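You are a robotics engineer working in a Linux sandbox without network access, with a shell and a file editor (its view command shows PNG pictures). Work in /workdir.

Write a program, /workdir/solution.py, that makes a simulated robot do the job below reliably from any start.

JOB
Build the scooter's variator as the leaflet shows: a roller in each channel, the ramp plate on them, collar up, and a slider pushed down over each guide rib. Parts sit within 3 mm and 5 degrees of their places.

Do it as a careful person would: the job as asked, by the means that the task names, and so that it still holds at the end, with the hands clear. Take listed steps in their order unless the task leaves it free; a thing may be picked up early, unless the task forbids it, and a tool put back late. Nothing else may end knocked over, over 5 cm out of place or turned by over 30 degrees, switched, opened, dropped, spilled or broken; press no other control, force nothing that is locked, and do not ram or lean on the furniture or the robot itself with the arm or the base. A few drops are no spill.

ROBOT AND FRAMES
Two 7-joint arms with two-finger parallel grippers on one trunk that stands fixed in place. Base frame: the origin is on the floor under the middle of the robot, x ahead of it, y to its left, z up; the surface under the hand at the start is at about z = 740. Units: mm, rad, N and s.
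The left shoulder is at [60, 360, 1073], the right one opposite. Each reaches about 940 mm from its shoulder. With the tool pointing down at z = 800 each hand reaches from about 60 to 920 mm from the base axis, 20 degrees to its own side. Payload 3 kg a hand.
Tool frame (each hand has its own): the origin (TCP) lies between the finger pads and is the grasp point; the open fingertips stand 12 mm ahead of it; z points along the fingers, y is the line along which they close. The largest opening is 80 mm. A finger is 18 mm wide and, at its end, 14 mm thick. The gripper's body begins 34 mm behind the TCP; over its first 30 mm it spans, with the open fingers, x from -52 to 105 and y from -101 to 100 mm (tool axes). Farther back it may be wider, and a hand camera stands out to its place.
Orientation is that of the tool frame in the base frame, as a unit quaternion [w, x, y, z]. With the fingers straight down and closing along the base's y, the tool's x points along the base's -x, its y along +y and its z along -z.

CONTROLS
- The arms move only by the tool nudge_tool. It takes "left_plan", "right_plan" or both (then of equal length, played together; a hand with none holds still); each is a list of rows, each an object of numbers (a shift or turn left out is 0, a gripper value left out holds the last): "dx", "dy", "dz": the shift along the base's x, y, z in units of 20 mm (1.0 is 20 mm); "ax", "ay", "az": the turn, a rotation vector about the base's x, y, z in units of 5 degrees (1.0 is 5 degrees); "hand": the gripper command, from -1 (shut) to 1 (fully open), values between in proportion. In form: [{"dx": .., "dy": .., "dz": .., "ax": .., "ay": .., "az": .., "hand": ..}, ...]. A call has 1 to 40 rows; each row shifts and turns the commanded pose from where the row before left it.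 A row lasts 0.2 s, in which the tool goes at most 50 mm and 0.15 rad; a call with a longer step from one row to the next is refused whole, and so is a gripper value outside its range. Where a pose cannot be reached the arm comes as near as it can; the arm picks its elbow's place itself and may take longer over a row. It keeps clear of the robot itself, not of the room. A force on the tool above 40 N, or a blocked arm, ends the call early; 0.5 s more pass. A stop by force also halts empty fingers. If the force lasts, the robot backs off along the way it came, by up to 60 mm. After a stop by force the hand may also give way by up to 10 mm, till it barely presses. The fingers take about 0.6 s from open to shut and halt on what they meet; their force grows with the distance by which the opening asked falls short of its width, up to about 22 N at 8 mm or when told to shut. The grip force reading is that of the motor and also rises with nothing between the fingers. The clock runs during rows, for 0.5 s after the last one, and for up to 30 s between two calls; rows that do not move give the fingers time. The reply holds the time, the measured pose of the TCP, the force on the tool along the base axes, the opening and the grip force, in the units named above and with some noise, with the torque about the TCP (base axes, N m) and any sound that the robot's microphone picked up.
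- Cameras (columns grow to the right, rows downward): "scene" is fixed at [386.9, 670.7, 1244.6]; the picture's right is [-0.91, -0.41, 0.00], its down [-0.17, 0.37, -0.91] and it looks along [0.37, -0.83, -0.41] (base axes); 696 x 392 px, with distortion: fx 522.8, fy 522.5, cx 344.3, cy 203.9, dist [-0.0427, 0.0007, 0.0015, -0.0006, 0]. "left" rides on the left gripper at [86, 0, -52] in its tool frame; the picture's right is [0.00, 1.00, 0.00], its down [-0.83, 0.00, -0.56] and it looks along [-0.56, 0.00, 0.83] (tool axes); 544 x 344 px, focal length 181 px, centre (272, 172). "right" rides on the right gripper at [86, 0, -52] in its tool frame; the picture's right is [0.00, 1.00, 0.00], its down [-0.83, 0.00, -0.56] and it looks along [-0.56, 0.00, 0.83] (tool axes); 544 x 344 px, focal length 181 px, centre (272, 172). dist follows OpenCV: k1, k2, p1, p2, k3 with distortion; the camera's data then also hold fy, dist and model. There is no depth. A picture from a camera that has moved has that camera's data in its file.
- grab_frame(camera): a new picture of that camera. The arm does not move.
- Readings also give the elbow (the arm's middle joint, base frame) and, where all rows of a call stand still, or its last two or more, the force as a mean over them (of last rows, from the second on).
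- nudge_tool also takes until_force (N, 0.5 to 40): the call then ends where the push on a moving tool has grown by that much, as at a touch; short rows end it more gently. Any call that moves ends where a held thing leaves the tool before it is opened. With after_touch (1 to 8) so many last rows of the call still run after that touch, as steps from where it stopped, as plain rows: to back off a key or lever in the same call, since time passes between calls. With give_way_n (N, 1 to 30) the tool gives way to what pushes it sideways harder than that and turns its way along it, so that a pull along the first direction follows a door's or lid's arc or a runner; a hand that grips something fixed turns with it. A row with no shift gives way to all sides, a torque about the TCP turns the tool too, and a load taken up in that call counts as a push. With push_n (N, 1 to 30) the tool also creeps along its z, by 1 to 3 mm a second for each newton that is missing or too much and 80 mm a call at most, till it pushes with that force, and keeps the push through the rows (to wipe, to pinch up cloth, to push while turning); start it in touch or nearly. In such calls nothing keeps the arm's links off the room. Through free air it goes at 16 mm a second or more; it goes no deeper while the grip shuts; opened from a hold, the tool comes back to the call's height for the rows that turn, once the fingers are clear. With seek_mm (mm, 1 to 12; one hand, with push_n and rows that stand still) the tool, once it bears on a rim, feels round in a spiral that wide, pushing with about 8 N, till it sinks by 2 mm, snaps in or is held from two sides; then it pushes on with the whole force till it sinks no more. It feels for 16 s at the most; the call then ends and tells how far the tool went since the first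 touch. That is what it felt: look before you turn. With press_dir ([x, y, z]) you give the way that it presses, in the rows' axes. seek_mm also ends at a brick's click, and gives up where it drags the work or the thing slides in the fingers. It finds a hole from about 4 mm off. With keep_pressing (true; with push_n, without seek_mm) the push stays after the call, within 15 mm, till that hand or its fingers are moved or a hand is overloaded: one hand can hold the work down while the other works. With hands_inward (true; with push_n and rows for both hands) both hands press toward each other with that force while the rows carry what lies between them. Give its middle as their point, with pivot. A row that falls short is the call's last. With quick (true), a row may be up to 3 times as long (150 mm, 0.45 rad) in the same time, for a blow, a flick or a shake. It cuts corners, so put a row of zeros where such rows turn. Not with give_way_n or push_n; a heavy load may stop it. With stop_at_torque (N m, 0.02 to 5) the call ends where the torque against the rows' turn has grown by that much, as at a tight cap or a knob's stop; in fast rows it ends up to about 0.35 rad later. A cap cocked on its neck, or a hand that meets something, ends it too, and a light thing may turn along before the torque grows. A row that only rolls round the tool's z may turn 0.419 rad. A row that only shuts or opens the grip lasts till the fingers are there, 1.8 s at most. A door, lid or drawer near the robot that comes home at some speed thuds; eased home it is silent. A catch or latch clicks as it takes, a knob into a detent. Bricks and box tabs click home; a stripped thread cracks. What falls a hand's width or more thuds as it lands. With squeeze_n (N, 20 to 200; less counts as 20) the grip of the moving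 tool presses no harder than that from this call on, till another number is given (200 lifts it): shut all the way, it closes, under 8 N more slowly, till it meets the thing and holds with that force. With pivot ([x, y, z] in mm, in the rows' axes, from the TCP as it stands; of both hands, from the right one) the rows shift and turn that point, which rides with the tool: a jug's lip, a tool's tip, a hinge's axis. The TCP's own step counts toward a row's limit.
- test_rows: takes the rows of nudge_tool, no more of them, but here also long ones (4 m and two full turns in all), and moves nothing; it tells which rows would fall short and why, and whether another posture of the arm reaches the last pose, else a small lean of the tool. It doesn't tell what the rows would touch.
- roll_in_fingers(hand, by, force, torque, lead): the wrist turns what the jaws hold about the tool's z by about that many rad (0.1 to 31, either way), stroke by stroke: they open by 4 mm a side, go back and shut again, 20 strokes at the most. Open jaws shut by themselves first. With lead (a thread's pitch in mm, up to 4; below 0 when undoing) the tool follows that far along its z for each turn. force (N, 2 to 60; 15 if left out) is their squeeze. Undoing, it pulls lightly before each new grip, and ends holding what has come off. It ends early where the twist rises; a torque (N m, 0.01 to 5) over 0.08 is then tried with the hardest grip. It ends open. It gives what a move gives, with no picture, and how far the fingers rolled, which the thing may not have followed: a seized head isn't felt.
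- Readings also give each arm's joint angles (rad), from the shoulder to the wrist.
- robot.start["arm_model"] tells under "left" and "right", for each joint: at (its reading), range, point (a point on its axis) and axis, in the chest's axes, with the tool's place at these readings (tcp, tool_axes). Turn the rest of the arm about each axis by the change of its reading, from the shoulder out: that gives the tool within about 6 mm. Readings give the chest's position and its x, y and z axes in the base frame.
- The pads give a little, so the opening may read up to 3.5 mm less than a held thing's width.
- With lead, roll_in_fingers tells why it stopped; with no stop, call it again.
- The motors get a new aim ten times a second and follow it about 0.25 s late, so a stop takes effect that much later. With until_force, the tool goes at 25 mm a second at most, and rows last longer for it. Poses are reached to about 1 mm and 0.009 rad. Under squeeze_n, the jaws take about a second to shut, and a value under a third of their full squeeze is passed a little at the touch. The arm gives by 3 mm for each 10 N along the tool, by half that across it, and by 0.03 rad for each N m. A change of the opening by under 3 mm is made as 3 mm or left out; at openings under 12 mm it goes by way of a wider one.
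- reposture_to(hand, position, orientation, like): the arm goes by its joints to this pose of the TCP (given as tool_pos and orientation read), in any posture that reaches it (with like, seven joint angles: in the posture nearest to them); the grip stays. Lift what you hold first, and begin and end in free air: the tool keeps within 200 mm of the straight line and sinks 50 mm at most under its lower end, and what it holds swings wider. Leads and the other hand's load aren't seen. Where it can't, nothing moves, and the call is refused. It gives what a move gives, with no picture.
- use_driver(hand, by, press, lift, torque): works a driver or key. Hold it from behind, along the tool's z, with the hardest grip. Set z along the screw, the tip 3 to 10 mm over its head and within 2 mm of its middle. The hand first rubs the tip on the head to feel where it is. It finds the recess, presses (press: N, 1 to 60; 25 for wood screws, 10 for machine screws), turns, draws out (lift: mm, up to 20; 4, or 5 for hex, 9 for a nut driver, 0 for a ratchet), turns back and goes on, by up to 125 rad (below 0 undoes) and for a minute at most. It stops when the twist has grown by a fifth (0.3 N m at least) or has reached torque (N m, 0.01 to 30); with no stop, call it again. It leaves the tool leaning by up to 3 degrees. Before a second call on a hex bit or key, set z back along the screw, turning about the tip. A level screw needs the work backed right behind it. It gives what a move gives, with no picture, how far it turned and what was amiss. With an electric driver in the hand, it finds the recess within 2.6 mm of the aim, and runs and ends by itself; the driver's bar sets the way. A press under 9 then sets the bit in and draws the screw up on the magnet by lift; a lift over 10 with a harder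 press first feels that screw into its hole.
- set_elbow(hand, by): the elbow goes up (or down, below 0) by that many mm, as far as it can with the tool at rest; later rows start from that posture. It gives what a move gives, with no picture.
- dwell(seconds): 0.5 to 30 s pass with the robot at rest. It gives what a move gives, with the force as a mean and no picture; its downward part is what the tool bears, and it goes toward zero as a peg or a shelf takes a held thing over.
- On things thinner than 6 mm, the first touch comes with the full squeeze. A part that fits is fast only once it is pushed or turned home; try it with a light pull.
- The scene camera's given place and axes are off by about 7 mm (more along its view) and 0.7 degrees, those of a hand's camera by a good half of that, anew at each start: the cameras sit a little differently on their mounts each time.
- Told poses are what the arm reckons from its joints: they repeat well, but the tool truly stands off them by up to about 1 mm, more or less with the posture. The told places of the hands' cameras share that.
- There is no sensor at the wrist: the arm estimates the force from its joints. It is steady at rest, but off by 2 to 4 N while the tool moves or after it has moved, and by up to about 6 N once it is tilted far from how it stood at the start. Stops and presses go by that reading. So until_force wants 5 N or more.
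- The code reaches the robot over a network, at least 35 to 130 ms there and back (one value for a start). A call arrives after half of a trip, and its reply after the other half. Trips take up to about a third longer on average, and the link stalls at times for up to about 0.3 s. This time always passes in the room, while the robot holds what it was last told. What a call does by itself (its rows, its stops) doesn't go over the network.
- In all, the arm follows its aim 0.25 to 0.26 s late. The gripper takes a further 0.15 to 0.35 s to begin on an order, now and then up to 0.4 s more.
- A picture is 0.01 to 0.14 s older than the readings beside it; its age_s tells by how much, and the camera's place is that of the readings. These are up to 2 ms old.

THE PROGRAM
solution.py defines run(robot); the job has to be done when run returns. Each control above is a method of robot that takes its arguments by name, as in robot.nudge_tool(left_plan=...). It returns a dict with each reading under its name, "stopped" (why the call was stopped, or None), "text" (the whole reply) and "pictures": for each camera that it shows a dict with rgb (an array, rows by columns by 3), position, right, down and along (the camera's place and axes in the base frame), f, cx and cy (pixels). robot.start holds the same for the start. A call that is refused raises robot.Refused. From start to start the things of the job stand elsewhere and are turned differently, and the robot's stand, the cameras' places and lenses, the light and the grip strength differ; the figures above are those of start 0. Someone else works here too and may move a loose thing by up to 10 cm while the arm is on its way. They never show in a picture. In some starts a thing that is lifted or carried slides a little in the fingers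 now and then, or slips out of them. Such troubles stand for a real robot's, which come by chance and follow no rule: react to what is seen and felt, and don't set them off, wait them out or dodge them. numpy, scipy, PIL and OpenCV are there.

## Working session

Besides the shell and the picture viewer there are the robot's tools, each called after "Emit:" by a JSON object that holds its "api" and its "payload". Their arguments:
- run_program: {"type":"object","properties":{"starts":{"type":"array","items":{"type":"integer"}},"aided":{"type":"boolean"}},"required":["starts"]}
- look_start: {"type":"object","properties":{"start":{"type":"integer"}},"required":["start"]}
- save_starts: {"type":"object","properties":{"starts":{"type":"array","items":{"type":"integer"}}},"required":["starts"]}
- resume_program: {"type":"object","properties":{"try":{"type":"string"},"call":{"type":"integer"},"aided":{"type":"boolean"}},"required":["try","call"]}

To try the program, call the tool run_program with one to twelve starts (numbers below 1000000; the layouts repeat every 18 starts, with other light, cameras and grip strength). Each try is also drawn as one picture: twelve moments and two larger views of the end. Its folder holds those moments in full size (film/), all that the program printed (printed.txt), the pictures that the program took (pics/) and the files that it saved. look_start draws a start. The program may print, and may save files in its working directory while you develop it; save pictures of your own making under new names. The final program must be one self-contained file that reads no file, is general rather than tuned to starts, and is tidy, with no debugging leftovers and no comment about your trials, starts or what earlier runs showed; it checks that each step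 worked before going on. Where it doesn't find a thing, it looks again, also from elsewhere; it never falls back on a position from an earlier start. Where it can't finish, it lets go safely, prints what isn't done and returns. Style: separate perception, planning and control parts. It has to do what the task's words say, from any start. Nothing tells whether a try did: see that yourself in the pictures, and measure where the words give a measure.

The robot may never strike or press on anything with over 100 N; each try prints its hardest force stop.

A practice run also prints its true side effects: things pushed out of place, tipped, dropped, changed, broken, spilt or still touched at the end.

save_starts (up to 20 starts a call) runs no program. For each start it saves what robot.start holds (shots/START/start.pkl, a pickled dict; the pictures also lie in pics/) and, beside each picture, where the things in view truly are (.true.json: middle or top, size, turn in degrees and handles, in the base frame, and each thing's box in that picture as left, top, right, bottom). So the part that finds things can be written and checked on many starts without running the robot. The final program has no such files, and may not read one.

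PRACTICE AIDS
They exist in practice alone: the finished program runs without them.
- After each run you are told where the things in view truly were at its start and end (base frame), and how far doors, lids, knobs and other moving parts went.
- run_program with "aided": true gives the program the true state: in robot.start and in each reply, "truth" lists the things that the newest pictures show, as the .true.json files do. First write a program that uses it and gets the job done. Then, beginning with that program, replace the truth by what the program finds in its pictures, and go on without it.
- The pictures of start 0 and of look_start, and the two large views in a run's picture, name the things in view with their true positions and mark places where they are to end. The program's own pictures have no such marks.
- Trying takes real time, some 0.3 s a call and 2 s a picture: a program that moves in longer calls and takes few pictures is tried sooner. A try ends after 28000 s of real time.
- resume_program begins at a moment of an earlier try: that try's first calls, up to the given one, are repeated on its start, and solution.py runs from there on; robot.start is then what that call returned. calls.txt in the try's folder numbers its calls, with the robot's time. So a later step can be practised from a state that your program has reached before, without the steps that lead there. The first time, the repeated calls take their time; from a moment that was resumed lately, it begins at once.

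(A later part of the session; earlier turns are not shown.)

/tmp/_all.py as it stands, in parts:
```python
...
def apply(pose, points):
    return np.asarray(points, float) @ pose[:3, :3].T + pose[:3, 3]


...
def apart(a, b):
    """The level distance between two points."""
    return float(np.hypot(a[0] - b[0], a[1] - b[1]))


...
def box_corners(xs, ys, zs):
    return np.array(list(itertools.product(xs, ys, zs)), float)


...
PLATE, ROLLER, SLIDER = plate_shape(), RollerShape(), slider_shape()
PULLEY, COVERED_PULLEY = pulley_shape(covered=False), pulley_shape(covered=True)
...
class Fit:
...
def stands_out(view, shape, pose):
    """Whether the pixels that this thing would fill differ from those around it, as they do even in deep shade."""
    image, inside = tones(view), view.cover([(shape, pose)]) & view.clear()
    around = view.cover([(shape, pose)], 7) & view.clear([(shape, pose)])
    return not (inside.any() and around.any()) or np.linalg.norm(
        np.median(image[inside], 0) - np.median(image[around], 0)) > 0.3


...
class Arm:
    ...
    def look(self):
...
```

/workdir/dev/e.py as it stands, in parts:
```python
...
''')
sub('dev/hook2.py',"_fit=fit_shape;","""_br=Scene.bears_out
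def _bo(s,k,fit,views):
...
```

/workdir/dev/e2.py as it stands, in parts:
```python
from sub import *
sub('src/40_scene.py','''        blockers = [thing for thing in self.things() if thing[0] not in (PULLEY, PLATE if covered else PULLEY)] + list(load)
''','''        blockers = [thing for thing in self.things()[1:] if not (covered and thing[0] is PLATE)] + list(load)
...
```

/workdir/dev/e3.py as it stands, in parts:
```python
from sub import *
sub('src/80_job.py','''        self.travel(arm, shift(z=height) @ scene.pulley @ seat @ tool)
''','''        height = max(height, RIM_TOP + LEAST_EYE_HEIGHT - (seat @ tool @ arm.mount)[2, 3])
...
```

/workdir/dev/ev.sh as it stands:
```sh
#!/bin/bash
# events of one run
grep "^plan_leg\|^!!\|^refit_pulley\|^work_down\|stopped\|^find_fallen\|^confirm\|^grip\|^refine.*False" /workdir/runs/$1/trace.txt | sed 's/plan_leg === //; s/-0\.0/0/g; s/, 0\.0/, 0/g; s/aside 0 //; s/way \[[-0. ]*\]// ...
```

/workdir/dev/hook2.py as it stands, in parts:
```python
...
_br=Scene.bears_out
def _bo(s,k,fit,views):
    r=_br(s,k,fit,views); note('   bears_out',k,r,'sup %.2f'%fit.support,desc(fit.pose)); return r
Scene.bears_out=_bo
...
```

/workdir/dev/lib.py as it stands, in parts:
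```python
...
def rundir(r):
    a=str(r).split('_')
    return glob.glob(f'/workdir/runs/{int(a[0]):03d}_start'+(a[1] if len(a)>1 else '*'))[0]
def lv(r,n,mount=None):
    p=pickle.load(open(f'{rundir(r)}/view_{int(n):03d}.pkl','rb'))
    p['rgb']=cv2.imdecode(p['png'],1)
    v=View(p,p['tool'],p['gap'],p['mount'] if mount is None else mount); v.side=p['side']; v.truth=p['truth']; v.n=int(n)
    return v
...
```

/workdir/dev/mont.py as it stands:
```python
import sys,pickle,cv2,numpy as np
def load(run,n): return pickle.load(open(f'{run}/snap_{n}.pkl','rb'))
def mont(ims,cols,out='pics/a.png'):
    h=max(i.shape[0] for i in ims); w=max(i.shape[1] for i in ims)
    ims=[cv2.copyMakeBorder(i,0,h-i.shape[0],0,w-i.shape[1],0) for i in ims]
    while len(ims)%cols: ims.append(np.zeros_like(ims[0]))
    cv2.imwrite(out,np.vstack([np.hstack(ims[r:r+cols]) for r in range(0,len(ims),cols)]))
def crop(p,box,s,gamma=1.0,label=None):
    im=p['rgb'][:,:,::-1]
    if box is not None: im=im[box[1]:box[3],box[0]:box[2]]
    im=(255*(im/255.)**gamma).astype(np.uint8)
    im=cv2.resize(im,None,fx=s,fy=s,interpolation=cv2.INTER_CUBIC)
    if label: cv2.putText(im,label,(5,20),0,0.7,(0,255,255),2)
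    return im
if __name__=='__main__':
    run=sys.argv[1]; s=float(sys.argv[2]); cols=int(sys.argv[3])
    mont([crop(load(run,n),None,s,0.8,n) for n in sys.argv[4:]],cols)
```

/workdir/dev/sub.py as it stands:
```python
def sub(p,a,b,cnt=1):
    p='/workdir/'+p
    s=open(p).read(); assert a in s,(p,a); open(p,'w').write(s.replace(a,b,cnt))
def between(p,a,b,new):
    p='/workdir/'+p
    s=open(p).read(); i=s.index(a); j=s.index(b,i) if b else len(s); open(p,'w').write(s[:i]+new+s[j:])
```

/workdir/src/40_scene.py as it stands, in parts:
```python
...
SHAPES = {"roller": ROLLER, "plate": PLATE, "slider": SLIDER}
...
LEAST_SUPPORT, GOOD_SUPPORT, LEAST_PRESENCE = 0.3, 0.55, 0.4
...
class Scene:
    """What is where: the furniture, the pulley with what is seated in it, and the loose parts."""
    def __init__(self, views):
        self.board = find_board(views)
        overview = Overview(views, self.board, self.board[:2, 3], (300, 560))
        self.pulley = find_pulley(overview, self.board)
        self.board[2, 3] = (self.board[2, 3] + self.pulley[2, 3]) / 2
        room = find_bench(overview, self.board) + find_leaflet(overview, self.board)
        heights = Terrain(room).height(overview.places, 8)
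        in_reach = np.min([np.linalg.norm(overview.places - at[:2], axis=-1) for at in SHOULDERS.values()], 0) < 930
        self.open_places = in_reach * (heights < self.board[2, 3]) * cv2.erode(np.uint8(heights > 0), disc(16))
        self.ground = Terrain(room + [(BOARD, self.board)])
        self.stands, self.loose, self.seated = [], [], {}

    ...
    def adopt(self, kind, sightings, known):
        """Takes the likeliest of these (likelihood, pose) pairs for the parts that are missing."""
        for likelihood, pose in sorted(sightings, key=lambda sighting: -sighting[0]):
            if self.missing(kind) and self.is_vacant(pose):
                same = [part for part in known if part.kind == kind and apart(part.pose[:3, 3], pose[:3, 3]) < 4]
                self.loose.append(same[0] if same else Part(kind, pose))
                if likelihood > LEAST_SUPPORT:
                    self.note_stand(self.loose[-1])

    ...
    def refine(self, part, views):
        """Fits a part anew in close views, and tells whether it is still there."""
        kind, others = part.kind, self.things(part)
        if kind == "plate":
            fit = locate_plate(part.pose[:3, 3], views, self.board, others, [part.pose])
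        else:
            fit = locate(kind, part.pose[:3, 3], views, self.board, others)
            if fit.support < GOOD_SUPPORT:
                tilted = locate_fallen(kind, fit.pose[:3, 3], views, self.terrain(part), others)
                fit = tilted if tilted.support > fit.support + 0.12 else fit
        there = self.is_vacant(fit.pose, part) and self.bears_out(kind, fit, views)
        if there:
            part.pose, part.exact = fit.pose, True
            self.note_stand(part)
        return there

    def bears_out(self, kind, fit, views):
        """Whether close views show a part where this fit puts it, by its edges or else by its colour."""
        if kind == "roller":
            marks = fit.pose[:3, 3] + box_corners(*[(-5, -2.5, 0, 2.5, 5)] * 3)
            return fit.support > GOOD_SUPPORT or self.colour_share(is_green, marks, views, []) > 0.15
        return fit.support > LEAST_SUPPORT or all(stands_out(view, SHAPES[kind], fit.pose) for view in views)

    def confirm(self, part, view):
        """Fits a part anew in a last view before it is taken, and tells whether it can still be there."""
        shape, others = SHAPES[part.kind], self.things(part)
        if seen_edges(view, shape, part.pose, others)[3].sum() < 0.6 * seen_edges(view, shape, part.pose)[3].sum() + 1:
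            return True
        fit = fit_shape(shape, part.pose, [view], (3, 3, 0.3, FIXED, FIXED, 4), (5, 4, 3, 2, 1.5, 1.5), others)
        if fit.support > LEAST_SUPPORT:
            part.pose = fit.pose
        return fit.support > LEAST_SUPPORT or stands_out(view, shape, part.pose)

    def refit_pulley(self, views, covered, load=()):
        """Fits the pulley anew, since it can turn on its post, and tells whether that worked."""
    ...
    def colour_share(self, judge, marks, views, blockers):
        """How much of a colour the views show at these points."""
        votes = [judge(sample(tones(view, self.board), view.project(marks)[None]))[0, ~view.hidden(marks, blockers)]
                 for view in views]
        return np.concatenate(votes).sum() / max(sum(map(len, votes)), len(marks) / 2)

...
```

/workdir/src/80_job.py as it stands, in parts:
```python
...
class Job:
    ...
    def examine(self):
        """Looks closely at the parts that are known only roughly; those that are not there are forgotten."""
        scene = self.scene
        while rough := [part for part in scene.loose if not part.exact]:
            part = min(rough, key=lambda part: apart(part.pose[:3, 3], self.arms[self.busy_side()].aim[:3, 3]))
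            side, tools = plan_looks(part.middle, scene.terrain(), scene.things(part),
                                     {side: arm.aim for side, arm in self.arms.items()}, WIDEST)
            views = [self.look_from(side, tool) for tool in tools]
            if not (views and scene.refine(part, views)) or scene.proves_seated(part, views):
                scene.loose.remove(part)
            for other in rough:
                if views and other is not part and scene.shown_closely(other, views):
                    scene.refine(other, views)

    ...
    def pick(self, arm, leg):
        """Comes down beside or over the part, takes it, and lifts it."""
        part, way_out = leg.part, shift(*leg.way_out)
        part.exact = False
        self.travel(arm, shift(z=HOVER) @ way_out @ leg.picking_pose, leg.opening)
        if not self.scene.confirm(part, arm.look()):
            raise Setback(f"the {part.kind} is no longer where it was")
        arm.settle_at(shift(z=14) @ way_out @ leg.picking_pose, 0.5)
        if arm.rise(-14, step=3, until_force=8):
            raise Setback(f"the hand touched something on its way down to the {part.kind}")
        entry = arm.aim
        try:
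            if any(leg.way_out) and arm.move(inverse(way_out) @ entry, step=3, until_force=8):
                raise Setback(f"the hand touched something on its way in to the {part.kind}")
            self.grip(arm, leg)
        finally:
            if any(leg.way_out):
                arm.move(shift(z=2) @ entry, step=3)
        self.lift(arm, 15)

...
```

```bash
cd /workdir/dev; cat > t67.py <<'E'
import pickle,numpy as np
np.set_printoptions(precision=2,suppress=True,linewidth=200)
R=pickle.load(open('t66.pkl','rb'))
for lab in (True,False):
    X=[x for x in R if x[2]==lab]; print(lab,len(X))
    F=np.array([np.r_[x[3],np.nanmean(x[5],0)] for x in X])
    print('   sup wood bench slate dark r b lum diff n'); print(np.nanpercentile(F,[0,2,10,50,90,98,100],axis=0))
print('weak positives')
for x in R:
    if x[2] and (x[3]<0.45 or np.nanmean(x[5],0)[2]<0.5 or np.nanmean(x[5],0)[:2].sum()>0.2): print(x[0],x[1],round(x[3],2),x[4][:3,3].round(),np.nanmean(x[5],0))
print('strong negatives')
for x in R:
    if not x[2] and (x[3]>0.3 or (x[5][:,7]>0.3).all()): print(x[0],x[1],round(x[3],2),x[4][:3,3].round(),np.nanmean(x[5],0))
E
python t67.py 2>&1 | grep -v Warn
```

```text
True 178
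   sup wood bench slate dark r b lum diff n
[[   0.45    0.      0.      0.14    0.9    -0.17    0.06   -1.95    0.22  302.5 ]
 [   0.48    0.      0.      0.24    0.97   -0.14    0.08   -1.49    0.29  444.71]
 [   0.59    0.18    0.      0.39    0.98   -0.13    0.18   -1.18    0.4   790.2 ]
 [   0.7     0.35    0.      0.52    0.99   -0.1     0.23   -0.8     0.61 1553.5 ]
 [   0.78    0.42    0.04    0.6     1.     -0.06    0.26   -0.49    0.85 2018.05]
 [   0.82    0.59    0.17    0.66    1.     -0.02    0.27   -0.28    0.99 2484.47]
 [   0.88    0.7     0.27    0.79    1.     -0.01    0.28   -0.1     1.17 2972.  ]]
False 207
   sup wood bench slate dark r b lum diff n
[[   0.      0.      0.      0.      0.05   -0.4    -0.1    -1.49    0.01  160.  ]
 [   0.      0.      0.      0.      0.18   -0.38   -0.04   -1.1     0.01  312.1 ]
 [   0.      0.11    0.      0.      0.6    -0.31   -0.02   -0.8     0.02  557.4 ]
 [   0.07    0.88    0.01    0.      0.98   -0.     -0.     -0.26    0.06 1138.5 ]
 [   0.22    1.      0.61    0.04    1.      0.01    0.14    0.02    0.22 2126.2 ]
 [   0.35    1.      0.95    0.22    1.      0.02    0.18    0.15    0.47 2845.06]
 [   0.62    1.      1.      0.54    1.      0.03    0.36    0.18    0.7  3519.  ]]
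weak positives
29_13 [48, 51] 0.72 [622.  20. 763.] [   0.35    0.      0.54    0.99   -0.1     0.25   -0.67    0.54 1667.5 ]
29_13 [54, 57] 0.74 [631. -74. 763.] [   0.33    0.      0.53    0.98   -0.11    0.24   -0.6     0.55 1684.5 ]
29_13 [355, 358] 0.78 [ 667. -148.  760.] [   0.27    0.      0.59    0.98   -0.13    0.27   -0.59    0.54 1891.5 ]
29_17 [51, 55] 0.79 [638. -17. 762.] [   0.38    0.      0.51    0.99   -0.08    0.21   -0.61    0.54 1484.  ]
29_17 [58, 61] 0.79 [601. -79. 763.] [   0.3     0.03    0.58    1.     -0.12    0.26   -0.66    0.42 1399.5 ]
29_17 [64, 67] 0.76 [586.  21. 749.] [   0.11    0.14    0.58    0.99   -0.13    0.26   -0.76    0.47 1443.5 ]
29_17 [717, 720] 0.73 [642. -15. 764.] [   0.38    0.      0.52    0.99   -0.08    0.22   -0.59    0.52 1787.5 ]
29_7 [63, 66] 0.54 [ 630. -306.  763.] [   0.36    0.02    0.51    1.     -0.1     0.21   -1.07    0.73 1374.  ]
29_7 [76, 80] 0.46 [ 890. -215.  763.] [  0.17   0.04   0.52   1.    -0.12   0.22  -0.71   0.42 856.5 ]
29_7 [343, 346] 0.56 [617. -12. 763.] [   0.41    0.      0.49    1.     -0.08    0.19   -0.99    0.72 1347.  ]
29_7 [385, 388] 0.74 [683. -40. 763.] [   0.33    0.      0.48    0.99   -0.11    0.25   -0.47    0.43 1507.  ]
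29_8 [48, 51] 0.75 [670. -24. 764.] [   0.36    0.      0.41    0.99   -0.11    0.25   -0.49    0.45 1493.  ]
29_8 [74, 77] 0.64 [ 710. -410.  763.] [   0.31    0.03    0.56    1.     -0.13    0.25   -1.16    0.75 1498.  ]
29_8 [80, 83] 0.58 [ 564. -407.  749.] [   0.      0.25    0.62    1.     -0.16    0.26   -0.97    0.47 1545.  ]
29_8 [350, 353] 0.74 [670. -24. 763.] [   0.35    0.      0.46    1.     -0.11    0.26   -0.51    0.45 1408.  ]
29_8 [391, 394] 0.63 [614.  10. 762.] [   0.35    0.      0.57    1.     -0.12    0.24   -0.92    0.62 1576.5 ]
30_13 [48, 51] 0.73 [622.  20. 763.] [   0.34    0.      0.54    0.99   -0.1     0.24   -0.68    0.54 1640.5 ]
30_13 [54, 57] 0.74 [631. -74. 763.] [   0.34    0.      0.52    0.98   -0.1     0.24   -0.6     0.54 1687.  ]
30_13 [325, 328] 0.74 [631. -74. 763.] [   0.34    0.      0.53    0.98   -0.1     0.24   -0.61    0.53 1662.  ]
30_13 [437, 440] 0.68 [616.  20. 761.] [   0.33    0.      0.6     1.     -0.13    0.26   -0.91    0.73 1831.  ]
30_13 [457, 460] 0.76 [616.  20. 763.] [   0.36    0.      0.57    0.99   -0.12    0.25   -0.87    0.69 1592.5 ]
30_17 [51, 55] 0.8 [639. -17. 763.] [   0.39    0.      0.51    0.99   -0.07    0.2    -0.61    0.53 1502.5 ]
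30_17 [58, 61] 0.81 [601. -78. 763.] [   0.29    0.03    0.58    1.     -0.12    0.26   -0.66    0.42 1371.5 ]
30_17 [64, 67] 0.74 [586.  21. 749.] [   0.11    0.15    0.58    1.     -0.13    0.26   -0.77    0.46 1449.5 ]
30_17 [289, 292] 0.66 [ 638. -152.  763.] [   0.46    0.      0.36    0.99   -0.03    0.11   -1.06    0.97 1276.  ]
30_17 [309, 313] 0.68 [617.  71. 763.] [   0.42    0.      0.5     1.     -0.08    0.2    -1.1     0.74 1512.5 ]
30_17 [328, 332] 0.74 [616. -10. 763.] [   0.37    0.      0.51    0.99   -0.08    0.21   -1.15    0.71 1490.  ]
30_17 [374, 377] 0.78 [617. -10. 763.] [   0.38    0.      0.5     0.99   -0.08    0.23   -0.84    0.71 1499.  ]
30_17 [416, 419] 0.75 [643. -51. 763.] [   0.43    0.      0.39    0.99   -0.05    0.15   -0.95    0.85 1320.5 ]
30_17 [436, 439] 0.69 [670. -90. 764.] [   0.4     0.      0.42    0.99   -0.04    0.16   -0.84    0.74 1538.5 ]
30_17 [457, 460] 0.73 [617.  70. 763.] [   0.34    0.      0.55    0.99   -0.09    0.24   -0.86    0.75 1543.  ]
30_17 [475, 478] 0.77 [616.  -9. 763.] [   0.37    0.      0.53    0.99   -0.09    0.23   -0.73    0.67 1431.5 ]
30_17 [514, 518] 0.57 [669. -11. 764.] [   0.47    0.      0.31    0.99   -0.01    0.12   -1.21    1.02 1519.  ]
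30_17 [534, 537] 0.59 [616.  71. 764.] [   0.34    0.      0.57    1.     -0.09    0.25   -1.08    0.65 1842.  ]
30_17 [554, 557] 0.8 [617.  30. 763.] [   0.39    0.      0.5     0.99   -0.08    0.22   -0.82    0.68 1483.  ]
30_7 [63, 66] 0.58 [ 630. -306.  763.] [   0.37    0.01    0.51    1.     -0.09    0.21   -0.98    0.69 1396.  ]
30_7 [76, 80] 0.47 [ 890. -215.  763.] [  0.18   0.03   0.52   1.    -0.12   0.23  -0.68   0.42 865.5 ]
30_7 [300, 303] 0.56 [617. -12. 763.] [   0.39    0.      0.51    1.     -0.08    0.21   -0.96    0.71 1336.  ]
30_8 [48, 51] 0.76 [670. -24. 764.] [   0.36    0.      0.42    1.     -0.11    0.26   -0.49    0.45 1518.  ]
30_8 [74, 77] 0.62 [ 710. -410.  762.] [   0.31    0.03    0.57    1.     -0.13    0.24   -1.16    0.75 1508.  ]
30_8 [80, 83] 0.59 [ 564. -407.  749.] [   0.      0.27    0.61    1.     -0.17    0.26   -0.98    0.49 1558.  ]
30_8 [516, 519] 0.63 [615.  11. 762.] [   0.4     0.      0.53    1.     -0.11    0.22   -0.82    0.68 1546.  ]
31_19 [55, 58] 0.64 [887. 159. 764.] [   0.18    0.04    0.38    0.92   -0.12    0.27   -0.28    0.3  1284.  ]
31_19 [68, 71] 0.77 [ 692. -251.  763.] [   0.34    0.      0.54    1.     -0.1     0.21   -1.      0.77 1481.5 ]
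31_19 [74, 77] 0.72 [ 634. -151.  763.] [   0.37    0.      0.54    0.99   -0.1     0.23   -0.85    0.65 1538.  ]
31_19 [286, 289] 0.62 [616.  -3. 763.] [   0.37    0.      0.54    1.     -0.1     0.21   -1.51    0.8  1386.5 ]
31_20 [36, 39] 0.47 [760. 112. 763.] [   0.27    0.      0.55    0.99   -0.1     0.25   -0.9     0.34 1845.5 ]
31_20 [67, 70] 0.65 [ 799. -318.  763.] [   0.19    0.08    0.5     0.99   -0.11    0.2    -1.12    0.72 1448.  ]
31_20 [73, 76] 0.75 [ 658. -212.  763.] [   0.37    0.      0.5     0.99   -0.07    0.2    -0.97    0.7  1487.5 ]
31_22 [37, 40] 0.7 [771. -21. 763.] [   0.27    0.      0.44    0.97   -0.12    0.27   -0.36    0.37 1306.  ]
31_22 [43, 46] 0.7 [ 682. -176.  763.] [   0.34    0.      0.51    0.99   -0.08    0.2    -0.79    0.55 1637.5 ]
31_22 [63, 66] 0.73 [600. 133. 763.] [   0.3     0.04    0.56    1.     -0.13    0.25   -0.67    0.5  1952.5 ]
31_22 [311, 314] 0.7 [616.  11. 763.] [   0.38    0.      0.5     0.99   -0.07    0.2    -1.1     0.58 1981.5 ]
31_24 [45, 48] 0.64 [621. 118. 762.] [   0.37    0.      0.52    0.99   -0.09    0.23   -0.71    0.59 1957.  ]
31_24 [57, 60] 0.69 [691. -51. 762.] [   0.34    0.      0.43    1.     -0.12    0.27   -0.45    0.39 1707.  ]
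31_24 [76, 79] 0.74 [ 620. -312.  763.] [   0.27    0.04    0.55    1.     -0.12    0.24   -1.04    0.69 1793.  ]
31_24 [370, 373] 0.72 [ 666. -252.  763.] [   0.36    0.      0.52    0.99   -0.09    0.23   -0.96    0.81 1808.5 ]
31_24 [414, 417] 0.68 [ 670. -247.  763.] [   0.36    0.      0.51    0.99   -0.09    0.22   -1.08    0.82 1869.  ]
31_24 [451, 454] 0.7 [ 625. -188.  759.] [   0.31    0.      0.61    1.     -0.12    0.27   -0.7     0.62 1969.  ]
31_24 [480, 483] 0.7 [614. -12. 763.] [   0.35    0.      0.53    0.99   -0.1     0.22   -1.      0.74 1929.5 ]
31_27 [63, 66] 0.56 [676.  26. 763.] [   0.36    0.      0.45    0.99   -0.06    0.18   -1.05    0.73 1650.5 ]
31_27 [69, 72] 0.64 [ 699. -161.  763.] [   0.28    0.      0.53    0.99   -0.1     0.25   -0.36    0.39 2213.5 ]
31_27 [75, 78] 0.63 [ 617. -256.  763.] [   0.25    0.      0.63    1.     -0.1     0.25   -0.52    0.39 2147.  ]
31_27 [301, 304] 0.59 [732. -95. 761.] [   0.2     0.      0.14    0.9    -0.11    0.27   -0.1     0.37 2397.5 ]
31_27 [345, 348] 0.83 [616.   0. 761.] [   0.29    0.      0.57    0.99   -0.09    0.26   -0.79    0.71 1895.5 ]
31_27 [364, 367] 0.74 [616.   0. 763.] [   0.39    0.      0.53    0.99   -0.09    0.24   -0.89    0.71 1624.  ]
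31_30 [52, 55] 0.68 [869.  69. 764.] [   0.3     0.      0.37    0.99   -0.11    0.26   -0.42    0.43 1691.  ]
31_30 [61, 64] 0.79 [ 721. -187.  763.] [   0.39    0.      0.52    1.     -0.09    0.22   -0.98    0.95 1619.  ]
31_30 [73, 76] 0.71 [ 821. -308.  763.] [   0.31    0.      0.49    0.98   -0.09    0.19   -1.15    0.75 1697.5 ]
31_32 [58, 61] 0.62 [ 644. -150.  762.] [   0.36    0.      0.5     0.98   -0.08    0.2    -0.77    0.57 1715.  ]
31_32 [58, 61] 0.6 [ 640. -199.  762.] [   0.34    0.      0.52    0.99   -0.08    0.2    -0.97    0.84 2495.  ]
31_32 [114, 117] 0.68 [ 692. -221.  763.] [   0.33    0.      0.49    0.98   -0.07    0.22   -0.99    0.79 1663.  ]
31_33 [48, 51] 0.74 [ 686. -102.  763.] [   0.36    0.      0.41    0.99   -0.1     0.25   -0.41    0.45 2037.  ]
31_33 [48, 51] 0.75 [ 662. -164.  762.] [   0.41    0.      0.44    0.98   -0.05    0.15   -1.31    0.97 1760.  ]
31_33 [67, 70] 0.65 [ 632. -331.  763.] [   0.37    0.      0.53    0.99   -0.08    0.22   -0.81    0.65 1482.  ]
31_33 [284, 287] 0.7 [ 695. -200.  763.] [   0.29    0.      0.49    0.99   -0.11    0.27   -0.37    0.45 2907.  ]
31_33 [327, 330] 0.61 [615.  11. 762.] [   0.4     0.      0.5     0.99   -0.08    0.21   -0.95    0.75 1596.  ]
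32_36 [48, 51] 0.7 [762.  84. 763.] [   0.24    0.      0.65    1.     -0.12    0.26   -0.51    0.56 2433.5 ]
32_36 [54, 57] 0.65 [620.  -4. 763.] [   0.42    0.      0.51    1.     -0.08    0.22   -0.69    0.58 1259.5 ]
32_36 [68, 71] 0.61 [ 859. -117.  762.] [  0.62   0.     0.21   0.99  -0.02   0.08  -1.3    0.85 603.  ]
32_36 [324, 327] 0.61 [828. -25. 762.] [  0.26   0.     0.43   0.98  -0.11   0.25  -0.54   0.48 635.5 ]
32_36 [372, 375] 0.61 [616. -11. 762.] [   0.42    0.      0.5     1.     -0.09    0.2    -1.14    0.74 1267.5 ]
32_36 [434, 437] 0.62 [827. -25. 763.] [  0.26   0.     0.44   0.97  -0.11   0.25  -0.53   0.46 635.  ]
32_36 [478, 481] 0.63 [826. -26. 763.] [  0.25   0.     0.43   0.96  -0.11   0.25  -0.51   0.44 624.5 ]
32_36 [521, 524] 0.58 [810.  -3. 763.] [  0.31   0.     0.48   1.    -0.08   0.2   -0.74   0.48 569.  ]
32_36 [548, 551] 0.54 [669.  28. 763.] [   0.7     0.      0.16    1.     -0.02    0.06   -1.85    1.17 1169.  ]
32_36 [611, 614] 0.62 [669. -51. 763.] [   0.51    0.      0.36    1.     -0.05    0.12   -1.29    0.96 1210.  ]
32_36 [631, 634] 0.6 [615.  70. 763.] [   0.36    0.      0.56    1.     -0.1     0.23   -0.99    0.83 1316.  ]
32_36 [650, 654] 0.67 [616. -10. 763.] [   0.43    0.      0.49    1.     -0.08    0.19   -0.85    0.72 1289.5 ]
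32_36 [669, 672] 0.6 [615. -10. 763.] [   0.43    0.      0.5     1.     -0.08    0.19   -1.09    0.79 1265.  ]
32_39 [54, 57] 0.66 [870. 110. 764.] [   0.25    0.      0.32    0.97   -0.1     0.27   -0.19    0.29 1406.  ]
32_39 [60, 63] 0.7 [ 713. -123.  763.] [   0.37    0.      0.51    1.     -0.08    0.23   -0.49    0.41 1704.  ]
32_39 [66, 69] 0.64 [ 615. -166.  763.] [   0.39    0.      0.48    0.99   -0.06    0.21   -0.73    0.59 1806.5 ]
32_41 [63, 66] 0.73 [636. 212. 763.] [   0.4     0.      0.5     0.98   -0.08    0.2    -0.77    0.8  1303.5 ]
32_41 [82, 85] 0.78 [ 618. -189.  763.] [   0.4     0.      0.54    0.99   -0.1     0.24   -0.71    0.59 1965.  ]
32_41 [290, 294] 0.66 [618.  11. 761.] [   0.3     0.      0.56    0.99   -0.1     0.25   -1.05    0.81 2243.  ]
32_41 [312, 315] 0.82 [617.  10. 763.] [   0.4     0.      0.51    0.99   -0.08    0.2    -0.63    0.54 1250.  ]
32_44 [46, 49] 0.68 [670. -24. 764.] [   0.38    0.      0.45    0.99   -0.1     0.24   -0.51    0.42 1659.5 ]
32_44 [72, 75] 0.75 [ 710. -410.  763.] [   0.31    0.03    0.57    1.     -0.12    0.25   -1.04    0.7  1716.  ]
32_44 [318, 321] 0.72 [615.  11. 763.] [   0.33    0.      0.54    0.99   -0.1     0.25   -0.9     0.6  1878.  ]
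32_46 [34, 37] 0.67 [764.  72. 763.] [   0.3     0.      0.36    0.98   -0.11    0.27   -0.3     0.37 2569.5 ]
32_46 [60, 63] 0.75 [887. -46. 763.] [  0.24   0.02   0.6    1.    -0.11   0.24  -0.56   0.47 477.  ]
32_46 [74, 77] 0.71 [ 666. -119.  762.] [   0.36    0.      0.54    1.     -0.1     0.24   -0.8     0.68 1949.  ]
32_46 [292, 295] 0.74 [670.  -1. 762.] [   0.37    0.      0.51    0.99   -0.09    0.23   -0.53    0.46 1827.  ]
32_47 [48, 51] 0.72 [628. -39. 763.] [   0.37    0.      0.55    0.99   -0.1     0.24   -0.58    0.49 1930.  ]
32_47 [54, 57] 0.7 [ 639. -173.  763.] [   0.37    0.      0.48    0.99   -0.1     0.24   -0.54    0.52 2054.5 ]
32_47 [67, 70] 0.69 [860. -20. 763.] [  0.43   0.     0.32   0.99  -0.04   0.15  -1.28   1.09 302.5 ]
32_47 [328, 331] 0.79 [868.   4. 760.] [  0.25   0.     0.66   1.    -0.11   0.26  -0.57   0.64 451.5 ]
32_47 [348, 351] 0.68 [673. -10. 761.] [   0.24    0.      0.53    0.98   -0.11    0.27   -0.55    0.52 2475.5 ]
32_47 [368, 371] 0.74 [617. -10. 761.] [   0.31    0.      0.5     0.99   -0.09    0.23   -1.3     0.94 1506.  ]
32_47 [389, 392] 0.67 [616. -10. 763.] [   0.35    0.      0.52    0.99   -0.09    0.24   -0.8     0.73 2114.  ]
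32_49 [43, 46] 0.77 [631. -74. 763.] [   0.39    0.      0.52    0.99   -0.09    0.24   -0.59    0.55 2031.5 ]
32_49 [49, 52] 0.68 [622.  21. 763.] [   0.37    0.      0.56    1.     -0.1     0.26   -0.71    0.54 2024.  ]
32_49 [455, 458] 0.74 [623.  21. 763.] [   0.4     0.      0.52    1.     -0.09    0.23   -0.64    0.54 2093.5 ]
32_49 [496, 499] 0.6 [617.  20. 760.] [   0.33    0.      0.58    0.99   -0.09    0.25   -1.03    0.71 1720.5 ]
32_49 [515, 518] 0.79 [618.  20. 762.] [   0.38    0.      0.52    1.     -0.08    0.21   -1.03    0.7  1507.  ]
32_52 [33, 36] 0.86 [869.  43. 763.] [  0.37   0.     0.53   0.99  -0.08   0.22  -0.56   0.64 474.  ]
32_52 [47, 51] 0.54 [ 825. -207.  763.] [   0.39    0.      0.42    0.99   -0.08    0.14   -1.48    0.89 1569.  ]
32_52 [54, 57] 0.66 [599. -55. 763.] [   0.3     0.03    0.49    0.99   -0.11    0.21   -0.93    0.56 1663.  ]
32_52 [320, 323] 0.78 [879.  52. 761.] [  0.29   0.     0.62   1.    -0.09   0.25  -0.54   0.63 495.5 ]
32_52 [342, 345] 0.71 [668.  11. 761.] [   0.32    0.      0.47    0.99   -0.09    0.25   -0.72    0.62 2015.5 ]
32_52 [361, 364] 0.74 [616.  10. 761.] [   0.34    0.      0.52    0.99   -0.08    0.23   -0.92    0.65 1680.5 ]
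32_52 [382, 385] 0.81 [616.   9. 763.] [   0.36    0.      0.51    1.     -0.08    0.23   -0.86    0.73 1943.  ]
32_53 [52, 56] 0.7 [639. -17. 763.] [   0.39    0.      0.52    0.99   -0.09    0.21   -0.59    0.51 1462.  ]
32_53 [59, 62] 0.72 [601. -79. 763.] [   0.29    0.04    0.58    1.     -0.12    0.25   -0.63    0.4  1358.  ]
32_53 [65, 68] 0.68 [586.  21. 750.] [   0.12    0.13    0.58    0.99   -0.13    0.26   -0.7     0.43 1442.  ]
32_53 [371, 374] 0.61 [617. -91. 763.] [   0.42    0.      0.49    0.99   -0.08    0.18   -1.19    0.73 1465.  ]
32_53 [390, 394] 0.7 [616. -10. 763.] [   0.37    0.      0.5     0.99   -0.08    0.2    -1.12    0.7  1430.5 ]
32_53 [431, 434] 0.71 [617. -10. 763.] [   0.41    0.      0.5     1.     -0.08    0.2    -1.08    0.83 1919.5 ]
32_56 [36, 39] 0.45 [761. 112. 763.] [   0.41    0.      0.38    0.99   -0.04    0.13   -1.66    0.87 1261.  ]
32_56 [62, 65] 0.6 [ 799. -318.  763.] [   0.22    0.04    0.48    0.98   -0.11    0.18   -1.09    0.75 1315.  ]
32_56 [68, 71] 0.62 [ 659. -212.  763.] [   0.41    0.      0.46    1.     -0.06    0.17   -0.85    0.67 1347.5 ]
32_60 [42, 45] 0.64 [621. 117. 763.] [   0.36    0.      0.54    1.     -0.09    0.23   -0.74    0.55 2048.5 ]
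32_60 [54, 57] 0.65 [691. -53. 763.] [   0.34    0.      0.46    1.     -0.11    0.26   -0.45    0.41 1967.  ]
32_60 [74, 77] 0.8 [ 619. -312.  763.] [   0.28    0.02    0.54    1.     -0.1     0.22   -0.96    0.66 1549.  ]
32_61 [62, 65] 0.63 [ 630. -305.  763.] [   0.38    0.01    0.49    0.99   -0.09    0.2    -0.98    0.73 1632.  ]
32_61 [74, 77] 0.69 [ 890. -213.  763.] [   0.16    0.04    0.37    1.     -0.11    0.25   -0.26    0.31 1278.5 ]
32_61 [319, 322] 0.84 [570.  -0. 746.] [   0.01    0.2     0.59    1.     -0.14    0.26   -0.89    0.62 1591.5 ]
32_61 [341, 346] 0.6 [616. -10. 763.] [   0.41    0.      0.49    1.     -0.07    0.19   -0.98    0.66 1518.5 ]
34_100 [54, 57] 0.75 [765.  72. 764.] [   0.3     0.      0.35    1.     -0.12    0.28   -0.28    0.31 1520.5 ]
34_100 [66, 69] 0.77 [887. -46. 763.] [  0.26   0.02   0.59   1.    -0.11   0.24  -0.58   0.48 470.  ]
34_100 [79, 82] 0.69 [ 667. -119.  763.] [   0.33    0.      0.53    1.     -0.09    0.24   -0.73    0.64 1692.  ]
34_100 [269, 272] 0.64 [765.  73. 763.] [   0.24    0.      0.44    0.99   -0.12    0.28   -0.31    0.38 2153.  ]
34_100 [332, 335] 0.73 [658.   1. 761.] [   0.24    0.      0.62    0.99   -0.11    0.26   -0.79    0.58 1370.5 ]
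34_100 [352, 355] 0.65 [616.  -0. 763.] [   0.31    0.      0.54    1.     -0.1     0.23   -0.95    0.62 1614.  ]
34_101 [54, 57] 0.69 [628. -39. 763.] [   0.4     0.      0.54    1.     -0.09    0.23   -0.57    0.51 1475.5 ]
34_101 [60, 63] 0.61 [ 639. -173.  763.] [   0.42    0.      0.5     0.99   -0.08    0.21   -0.56    0.51 1583.5 ]
34_101 [74, 77] 0.66 [860. -20. 762.] [  0.51   0.     0.26   0.99  -0.01   0.07  -1.27   1.08 307.  ]
34_101 [374, 377] 0.74 [871.   4. 760.] [  0.29   0.     0.61   1.    -0.09   0.25  -0.5    0.6  450.  ]
34_101 [396, 399] 0.73 [669. -10. 761.] [   0.34    0.      0.55    1.     -0.1     0.25   -0.57    0.52 1754.5 ]
34_101 [416, 419] 0.72 [616.  -9. 760.] [   0.36    0.      0.47    0.99   -0.05    0.2    -1.17    0.84 1432.  ]
34_101 [437, 440] 0.71 [616. -10. 763.] [   0.42    0.      0.47    0.99   -0.06    0.18   -0.8     0.7  1695.  ]
34_106 [36, 39] 0.88 [868.  41. 763.] [  0.37   0.     0.52   0.99  -0.08   0.21  -0.62   0.67 438.5 ]
34_106 [50, 54] 0.54 [ 824. -207.  763.] [   0.33    0.      0.39    0.98   -0.09    0.13   -1.41    0.89 1484.  ]
34_106 [57, 60] 0.67 [599. -55. 763.] [   0.26    0.05    0.5     0.99   -0.12    0.22   -0.86    0.55 1639.5 ]
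34_106 [329, 332] 0.59 [888.  68. 760.] [  0.23   0.01   0.64   0.99  -0.11   0.26  -0.57   0.58 361.5 ]
34_106 [355, 358] 0.72 [669.   9. 761.] [   0.24    0.      0.51    0.98   -0.12    0.28   -0.44    0.41 1745.  ]
34_106 [375, 378] 0.77 [616.   9. 763.] [   0.36    0.      0.55    0.99   -0.09    0.25   -0.74    0.68 1543.5 ]
34_107 [54, 58] 0.73 [638. -17. 763.] [   0.39    0.      0.46    0.99   -0.1     0.23   -0.54    0.48 1734.5 ]
34_107 [61, 64] 0.71 [600. -79. 763.] [   0.29    0.03    0.6     1.     -0.13    0.27   -0.63    0.37 1609.  ]
34_107 [67, 70] 0.72 [586.  21. 749.] [   0.1     0.16    0.61    0.98   -0.14    0.27   -0.7     0.41 1732.  ]
34_107 [292, 295] 0.6 [615.  70. 763.] [   0.39    0.01    0.52    1.     -0.1     0.21   -1.05    0.81 1777.  ]
34_107 [311, 314] 0.75 [616. -10. 763.] [   0.39    0.      0.52    1.     -0.1     0.21   -1.1     0.75 1731.  ]
34_107 [350, 353] 0.73 [616.  -9. 763.] [   0.39    0.      0.53    1.     -0.1     0.22   -1.29    0.89 1537.  ]
34_108 [60, 63] 0.66 [762.  84. 763.] [   0.31    0.      0.54    0.99   -0.1     0.24   -0.81    0.32 1778.5 ]
34_108 [73, 76] 0.67 [ 859. -117.  762.] [  0.59   0.     0.25   0.99  -0.02   0.09  -1.27   0.86 623.  ]
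34_108 [121, 124] 0.74 [676.  14. 763.] [   0.35    0.      0.52    0.99   -0.1     0.25   -0.47    0.45 1474.5 ]
34_108 [399, 402] 0.66 [ 861. -117.  762.] [  0.59   0.     0.24   0.99  -0.02   0.08  -1.3    0.88 610.5 ]
34_108 [458, 461] 0.64 [ 860. -117.  762.] [  0.6    0.     0.24   0.99  -0.02   0.08  -1.31   0.88 619.  ]
34_108 [500, 503] 0.77 [615. -11. 763.] [   0.38    0.      0.52    1.     -0.09    0.23   -0.81    0.56 1548.  ]
strong negatives
30_13 [340, 343] 0.05 [689. 167. 746.] [   0.39    0.08    0.      0.85   -0.06   -0.1    -1.49    0.7  1063.  ]
30_17 [554, 557] 0.44 [602.  60. 746.] [   0.94    0.      0.      0.95   -0.     -0.01   -0.12    0.01 1465.  ]
31_19 [55, 58] 0.37 [888.  99. 763.] [   1.      0.      0.      0.11    0.     -0.01    0.17    0.1  1323.  ]
32_36 [527, 530] 0.16 [819. -32. 762.] [  0.78   0.     0.     0.99   0.02  -0.07  -1.13   0.44 516.5 ]
32_36 [590, 593] 0.23 [815. -36. 759.] [  0.93   0.     0.     0.99   0.01  -0.04  -0.83   0.34 454.  ]
32_36 [650, 654] 0.62 [600.  47. 746.] [   0.98    0.      0.      0.96    0.     -0.     -0.14    0.02 1047.5 ]
32_44 [78, 81] 0.17 [ 605. -419.  746.] [   0.72    0.15    0.      1.     -0.01   -0.02   -0.96    0.46 1070.  ]
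32_61 [74, 77] 0.35 [ 892. -145.  762.] [   0.82    0.09    0.      0.43   -0.01   -0.01    0.15    0.09 1429.  ]
32_61 [319, 322] 0.39 [585. -65. 746.] [   0.04    0.87    0.      1.     -0.33    0.14   -0.19    0.03 2300.  ]
34_107 [54, 58] 0.15 [595. -11. 760.] [   0.34    0.21    0.      0.99   -0.36   -0.01   -1.4     0.36 1000.  ]
```

```bash
cd /workdir; python - <<'E'
import sys; sys.path.insert(0,'dev')
from sub import *
between('src/40_scene.py','    def bears_out(','    def confirm(','''    def bears_out(self, kind, fit, views):
        """Whether close views show a part where this fit puts it.

        The board's edge can mimic a part's edges and a shadow its contrast, so it takes two signs.
        """
        if kind == "roller":
            marks = fit.pose[:3, 3] + box_corners(*[(-5, -2.5, 0, 2.5, 5)] * 3)
            return fit.support > GOOD_SUPPORT or self.colour_share(is_green, marks, views, []) > 0.15
        shape, judge = SHAPES[kind], is_slate if kind == "slider" else is_brass
        return sum([fit.support > LEAST_SUPPORT, all(stands_out(view, shape, fit.pose) for view in views),
                    self.colour_share(judge, apply(fit.pose, 0.7 * shape.points), views, []) > 0.07]) >= 2

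    def forget(self, part):
        """Drops a part that is not where it seemed to be; sightings near that place count for less from now on."""
        self.loose.remove(part)
        self.vain_places.append(part.pose[:3, 3])

''')
sub('src/40_scene.py','''        self.stands, self.loose, self.seated = [], [], {}''','''        self.stands, self.loose, self.seated, self.vain_places = [], [], {}, []''')
sub('src/40_scene.py','''        for likelihood, pose in sorted(sightings, key=lambda sighting: -sighting[0]):
''','''        def trust(sighting):
            return sighting[0] * 0.3 ** sum(apart(place, sighting[1][:3, 3]) < 12 for place in self.vain_places)

        for likelihood, pose in sorted(sightings, key=trust, reverse=True):
''')
sub('src/80_job.py','''                scene.loose.remove(part)
            for other''','''                scene.forget(part)
            for other''')
sub('src/80_job.py','''        if not self.scene.confirm(part, arm.look()):
''','''        if not self.scene.confirm(part, arm.look()):
            self.scene.forget(part)
''')
E
cd dev; cat > t68.py <<'E'
from lib import *
R=pickle.load(open('t66.pkl','rb'))
out=[]
for x in R:
    r,ns,lab,sup,pose,F=x; V=[lv(r,n) for n in ns]
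    sc=Scene.__new__(Scene); sc.board=pickle.load(open(sorted(glob.glob(rundir(r)+'/state_*.pkl'))[0],'rb'))['board']
    c=sc.colour_share(is_slate,apply(pose,0.7*SLIDER.points),V,[])
    ok=sc.bears_out('slider',Fit(pose,sup,0),V); out.append((lab,c))
    if ok!=lab: print(r,ns,lab,sup,c,pose[:3,3].round())
out=np.array(out)
for l in (1,0): print(l,np.percentile(out[out[:,0]==l,1],[0,1,5,50,95,99,100]).round(2))
E
timeout 560 python -u t68.py
```

```text
32_36 [590, 593] False 0.23 0.17523804 [815. -36. 759.]
1 [0.2  0.3  0.37 0.62 0.85 0.98 0.99]
0 [0.   0.   0.   0.   0.12 0.25 0.48]
```

```bash
cd /workdir; python - <<'E'
import sys; sys.path.insert(0,'dev')
from sub import *
sub('src/40_scene.py','self.bears_out(kind, fit, views)','self.bears_out(kind, fit, views, others)')
sub('src/40_scene.py','def bears_out(self, kind, fit, views):','def bears_out(self, kind, fit, views, others):')
sub('src/40_scene.py','0.7 * shape.points), views, [])','0.7 * shape.points), views, others)')
sub('dev/hook2.py','''def _bo(s,k,fit,views):
    r=_br(s,k,fit,views)''','''def _bo(s,k,fit,views,o):
    r=_br(s,k,fit,views,o)''')
sub('dev/t68.py',"sc.board=pickle.load(open(sorted(glob.glob(rundir(r)+'/state_*.pkl'))[0],'rb'))['board']","st=pickle.load(open(sorted(glob.glob(rundir(r)+'/state_*.pkl'))[0],'rb')); sc.board=st['board']; O=[(PULLEY,st['pulley'])]")
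sub('dev/t68.py',"points),V,[])","points),V,O)")
sub('dev/t68.py',"sup,0),V)","sup,0),V,O)")
E
cd dev; timeout 560 python -u t68.py; cd ..; bash dev/ev.sh 032_start36 170 | sed -n '/^plate/,$p' | grep -v "^refit\|^confirm True"
```

```text
1 [0.2  0.3  0.38 0.62 0.85 0.98 0.99]
0 [0.   0.   0.   0.   0.1  0.3  0.48]
plate right w28 from ([803.5, -215.2, 763.8], [99.9, 0, 0]) seat 0 cost 4.9 lean -0->0 target [769. -49. 807.]  
grip found ([803.6, -215.1, 763.6], [99.7, 0, 0]) held ([-1.3, 0, 18.0], [45.0, 0, 180.0]) plan [0, 0, 18.0] 
  #273 t529.2 r n13 d[0.0, 0, -8.0]  {'until_force': 6} -> [768.1, -50.9, 824.6] F[1.2, 0.4, 1.0] gap 26.8 41.3 j3 0.3 stopped in row 12 (right hand):  
work_down True [-0.2 -0.6 -0.3] 
slider right w17 from ([859.1, -117.3, 762.2], [4.2, 0, 0]) seat 2 cost 8.7 lean -15->-15 target [788. -83. 810.]  
confirm False ([859.1, -117.3, 762.2], [4.2, 0, 0]) sup 0.00 
!! assemble the slider is no longer where it was
refine slider False ([859.1, -117.3, 762.2], [4.2, 0, 0]) (3.2s)
slider right w17 from ([620.4, -3.8, 762.7], [-111.3, 0, 0]) seat 1 cost 5.9 lean -0->-0 target [730. -50. 810.]  
grip found ([619.9, -4.6, 762.7], [-111.4, 0, 0]) held ([-3.7, 0, 13.1], [0.0, 0, 180.0]) plan [-4.0, 0, 13.0] 
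work_down True [-0.8 -0.2  0.2] 
slider left w12 from ([762.0, 83.9, 763.1], [178.8, 0, 0]) seat None cost 9.2 lean 0->-0 target [616. -10. 762.]  (11.9s)
grip found ([761.8, 84.9, 763.1], [178.9, 0, 0]) held ([0.5, 0, 8.1], [-90.0, 0, 180.0]) plan [0, 0, 8.2] 
  #367 t728.5 l n10 d[0.0, 0, -8.0]  {'until_force': 6} -> [615.7, -10.8, 770.4] F[-1.2, -0.7, 3.0] gap 11.4 41.0 j3 0.3 stopped in row 10 (left hand):  
slider right w17 from ([615.6, -11.0, 762.4], [-150.0, 0, 0]) seat 2 cost 5.1 lean 0->0 target [788. -83. 810.]  
grip found ([615.5, -11.1, 762.4], [-150.1, 0, 0]) held ([-0.1, 0, 13.5], [0.0, 0, 180.0]) plan [0, 0, 13.0] 
work_down True [ 0.4 -0.1  0.4] 
slider right w18 aside -29 from ([828.0, -24.9, 762.4], [-50.6, 0, 0]) seat None cost 23.1 lean 11->11 target [669. -10. 762.]  (8.5s)
!! grip the fingers did not get hold of the slider
!! assemble the fingers did not get hold of the slider
slider right w18 aside 12 from ([827.2, -25.3, 762.6], [-49.7, 0, 0]) seat None cost 21.9 lean 11->11 target [669. -10. 762.]  (8.1s)
!! grip the fingers did not get hold of the slider
!! assemble the fingers did not get hold of the slider
slider right w18 aside 20 from ([826.0, -25.6, 762.7], [-50.3, 0, 0]) seat None cost 22.5 lean 11->11 target [669. -10. 762.]  (8.8s)
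!! grip the fingers did not get hold of the slider
!! assemble the fingers did not get hold of the slider
slider left w14 aside 3 from ([810.2, -3.0, 762.7], [125.9, 0, -180.0]) seat None cost 7.9 lean -2->-2 target [669.  30. 762.]  (14.5s)
grip found ([810.2, -3.0, 762.7], [125.9, 0, -180.0]) held ([1.8, -0.9, 14.0], [90.1, 12.0, -1.5]) plan [1.6, -0.9, 12.3] 
slider left w14 aside -2 from ([818.8, -31.6, 761.7], [-2.9, 0, -90.0]) seat None cost 14.7 lean -49->-49 target [669.  70. 762.] way [ 1. 28. -0.] (14.3s)
!! grip the fingers did not get hold of the slider
!! assemble the fingers did not get hold of the slider
slider left w13 aside -1 from ([669.3, 27.5, 763.0], [126.2, 0, -180.0]) seat None cost 4.1 lean 0->0 target [668. -50. 762.]  (33.2s)
  #601 t1306.5 l n3 d[0.0, 0, 0] [0.0]  -> [668.6, 29.1, 775.2] F[-0.7, 2.7, 1.6] gap 9.4 40.9 j3 0.6 stopped in row 1 (left hand): the force on the tool passed its limit
grip found ([669.8, 27.6, 763.1], [125.7, 0, -180.0]) held ([0.1, 0.4, 12.2], [-90.2, 6.0, 0]) plan [0.9, 0.4, 9.6] 
slider left w12 from ([669.4, -51.4, 763.1], [125.5, 0, 180.0]) seat None cost 39.5 lean -38->53 target [616.  70. 762.]  (11.7s)
grip found ([669.1, -51.4, 763.2], [125.7, 0, 180.0]) held ([2.4, 0, 9.1], [-90.0, 0, 37.5]) plan [2.6, 0, 8.1] 
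  #626 t1365.0 l n10 d[0.0, 0, -8.0]  {'until_force': 6} -> [609.7, 69.8, 769.8] F[-1.1, 2.1, 4.3] gap 11.4 40.8 j3 -0.6 stopped in row 10 (left hand):  
slider left w12 from ([614.8, 70.1, 762.7], [-91.7, 0, -90.0]) seat None cost 24.4 lean -37->53 target [616. -10. 762.]  (10.6s)
grip found ([614.0, 70.5, 762.7], [-91.8, 0, -90.0]) held ([3.3, 0, 12.1], [-90.0, 0, 127.5]) plan [3.4, 0, 11.6] 
slider left w12 from ([615.6, -9.8, 762.7], [-90.1, 0, 0]) seat None cost 10.2 lean -0->-0 target [616. -10. 762.]  (10.9s)
grip found ([616.0, -9.9, 762.8], [-89.8, 0, 0]) held ([0.2, 0, 8.5], [90.0, 0, 180.0]) plan [0, 0, 8.2] 
slider right w17 from ([615.0, -10.3, 762.6], [30.6, 0, 0]) seat 0 cost 6.1 lean 8->8 target [792. -23. 810.]  
grip found ([613.9, -11.1, 762.7], [30.4, 0, 0]) held ([0.3, 0, 14.9], [180.0, -7.5, 180.0]) plan [0.6, 0, 14.2] 
work_down True [-0.5 -0.4 -0.4] 
```

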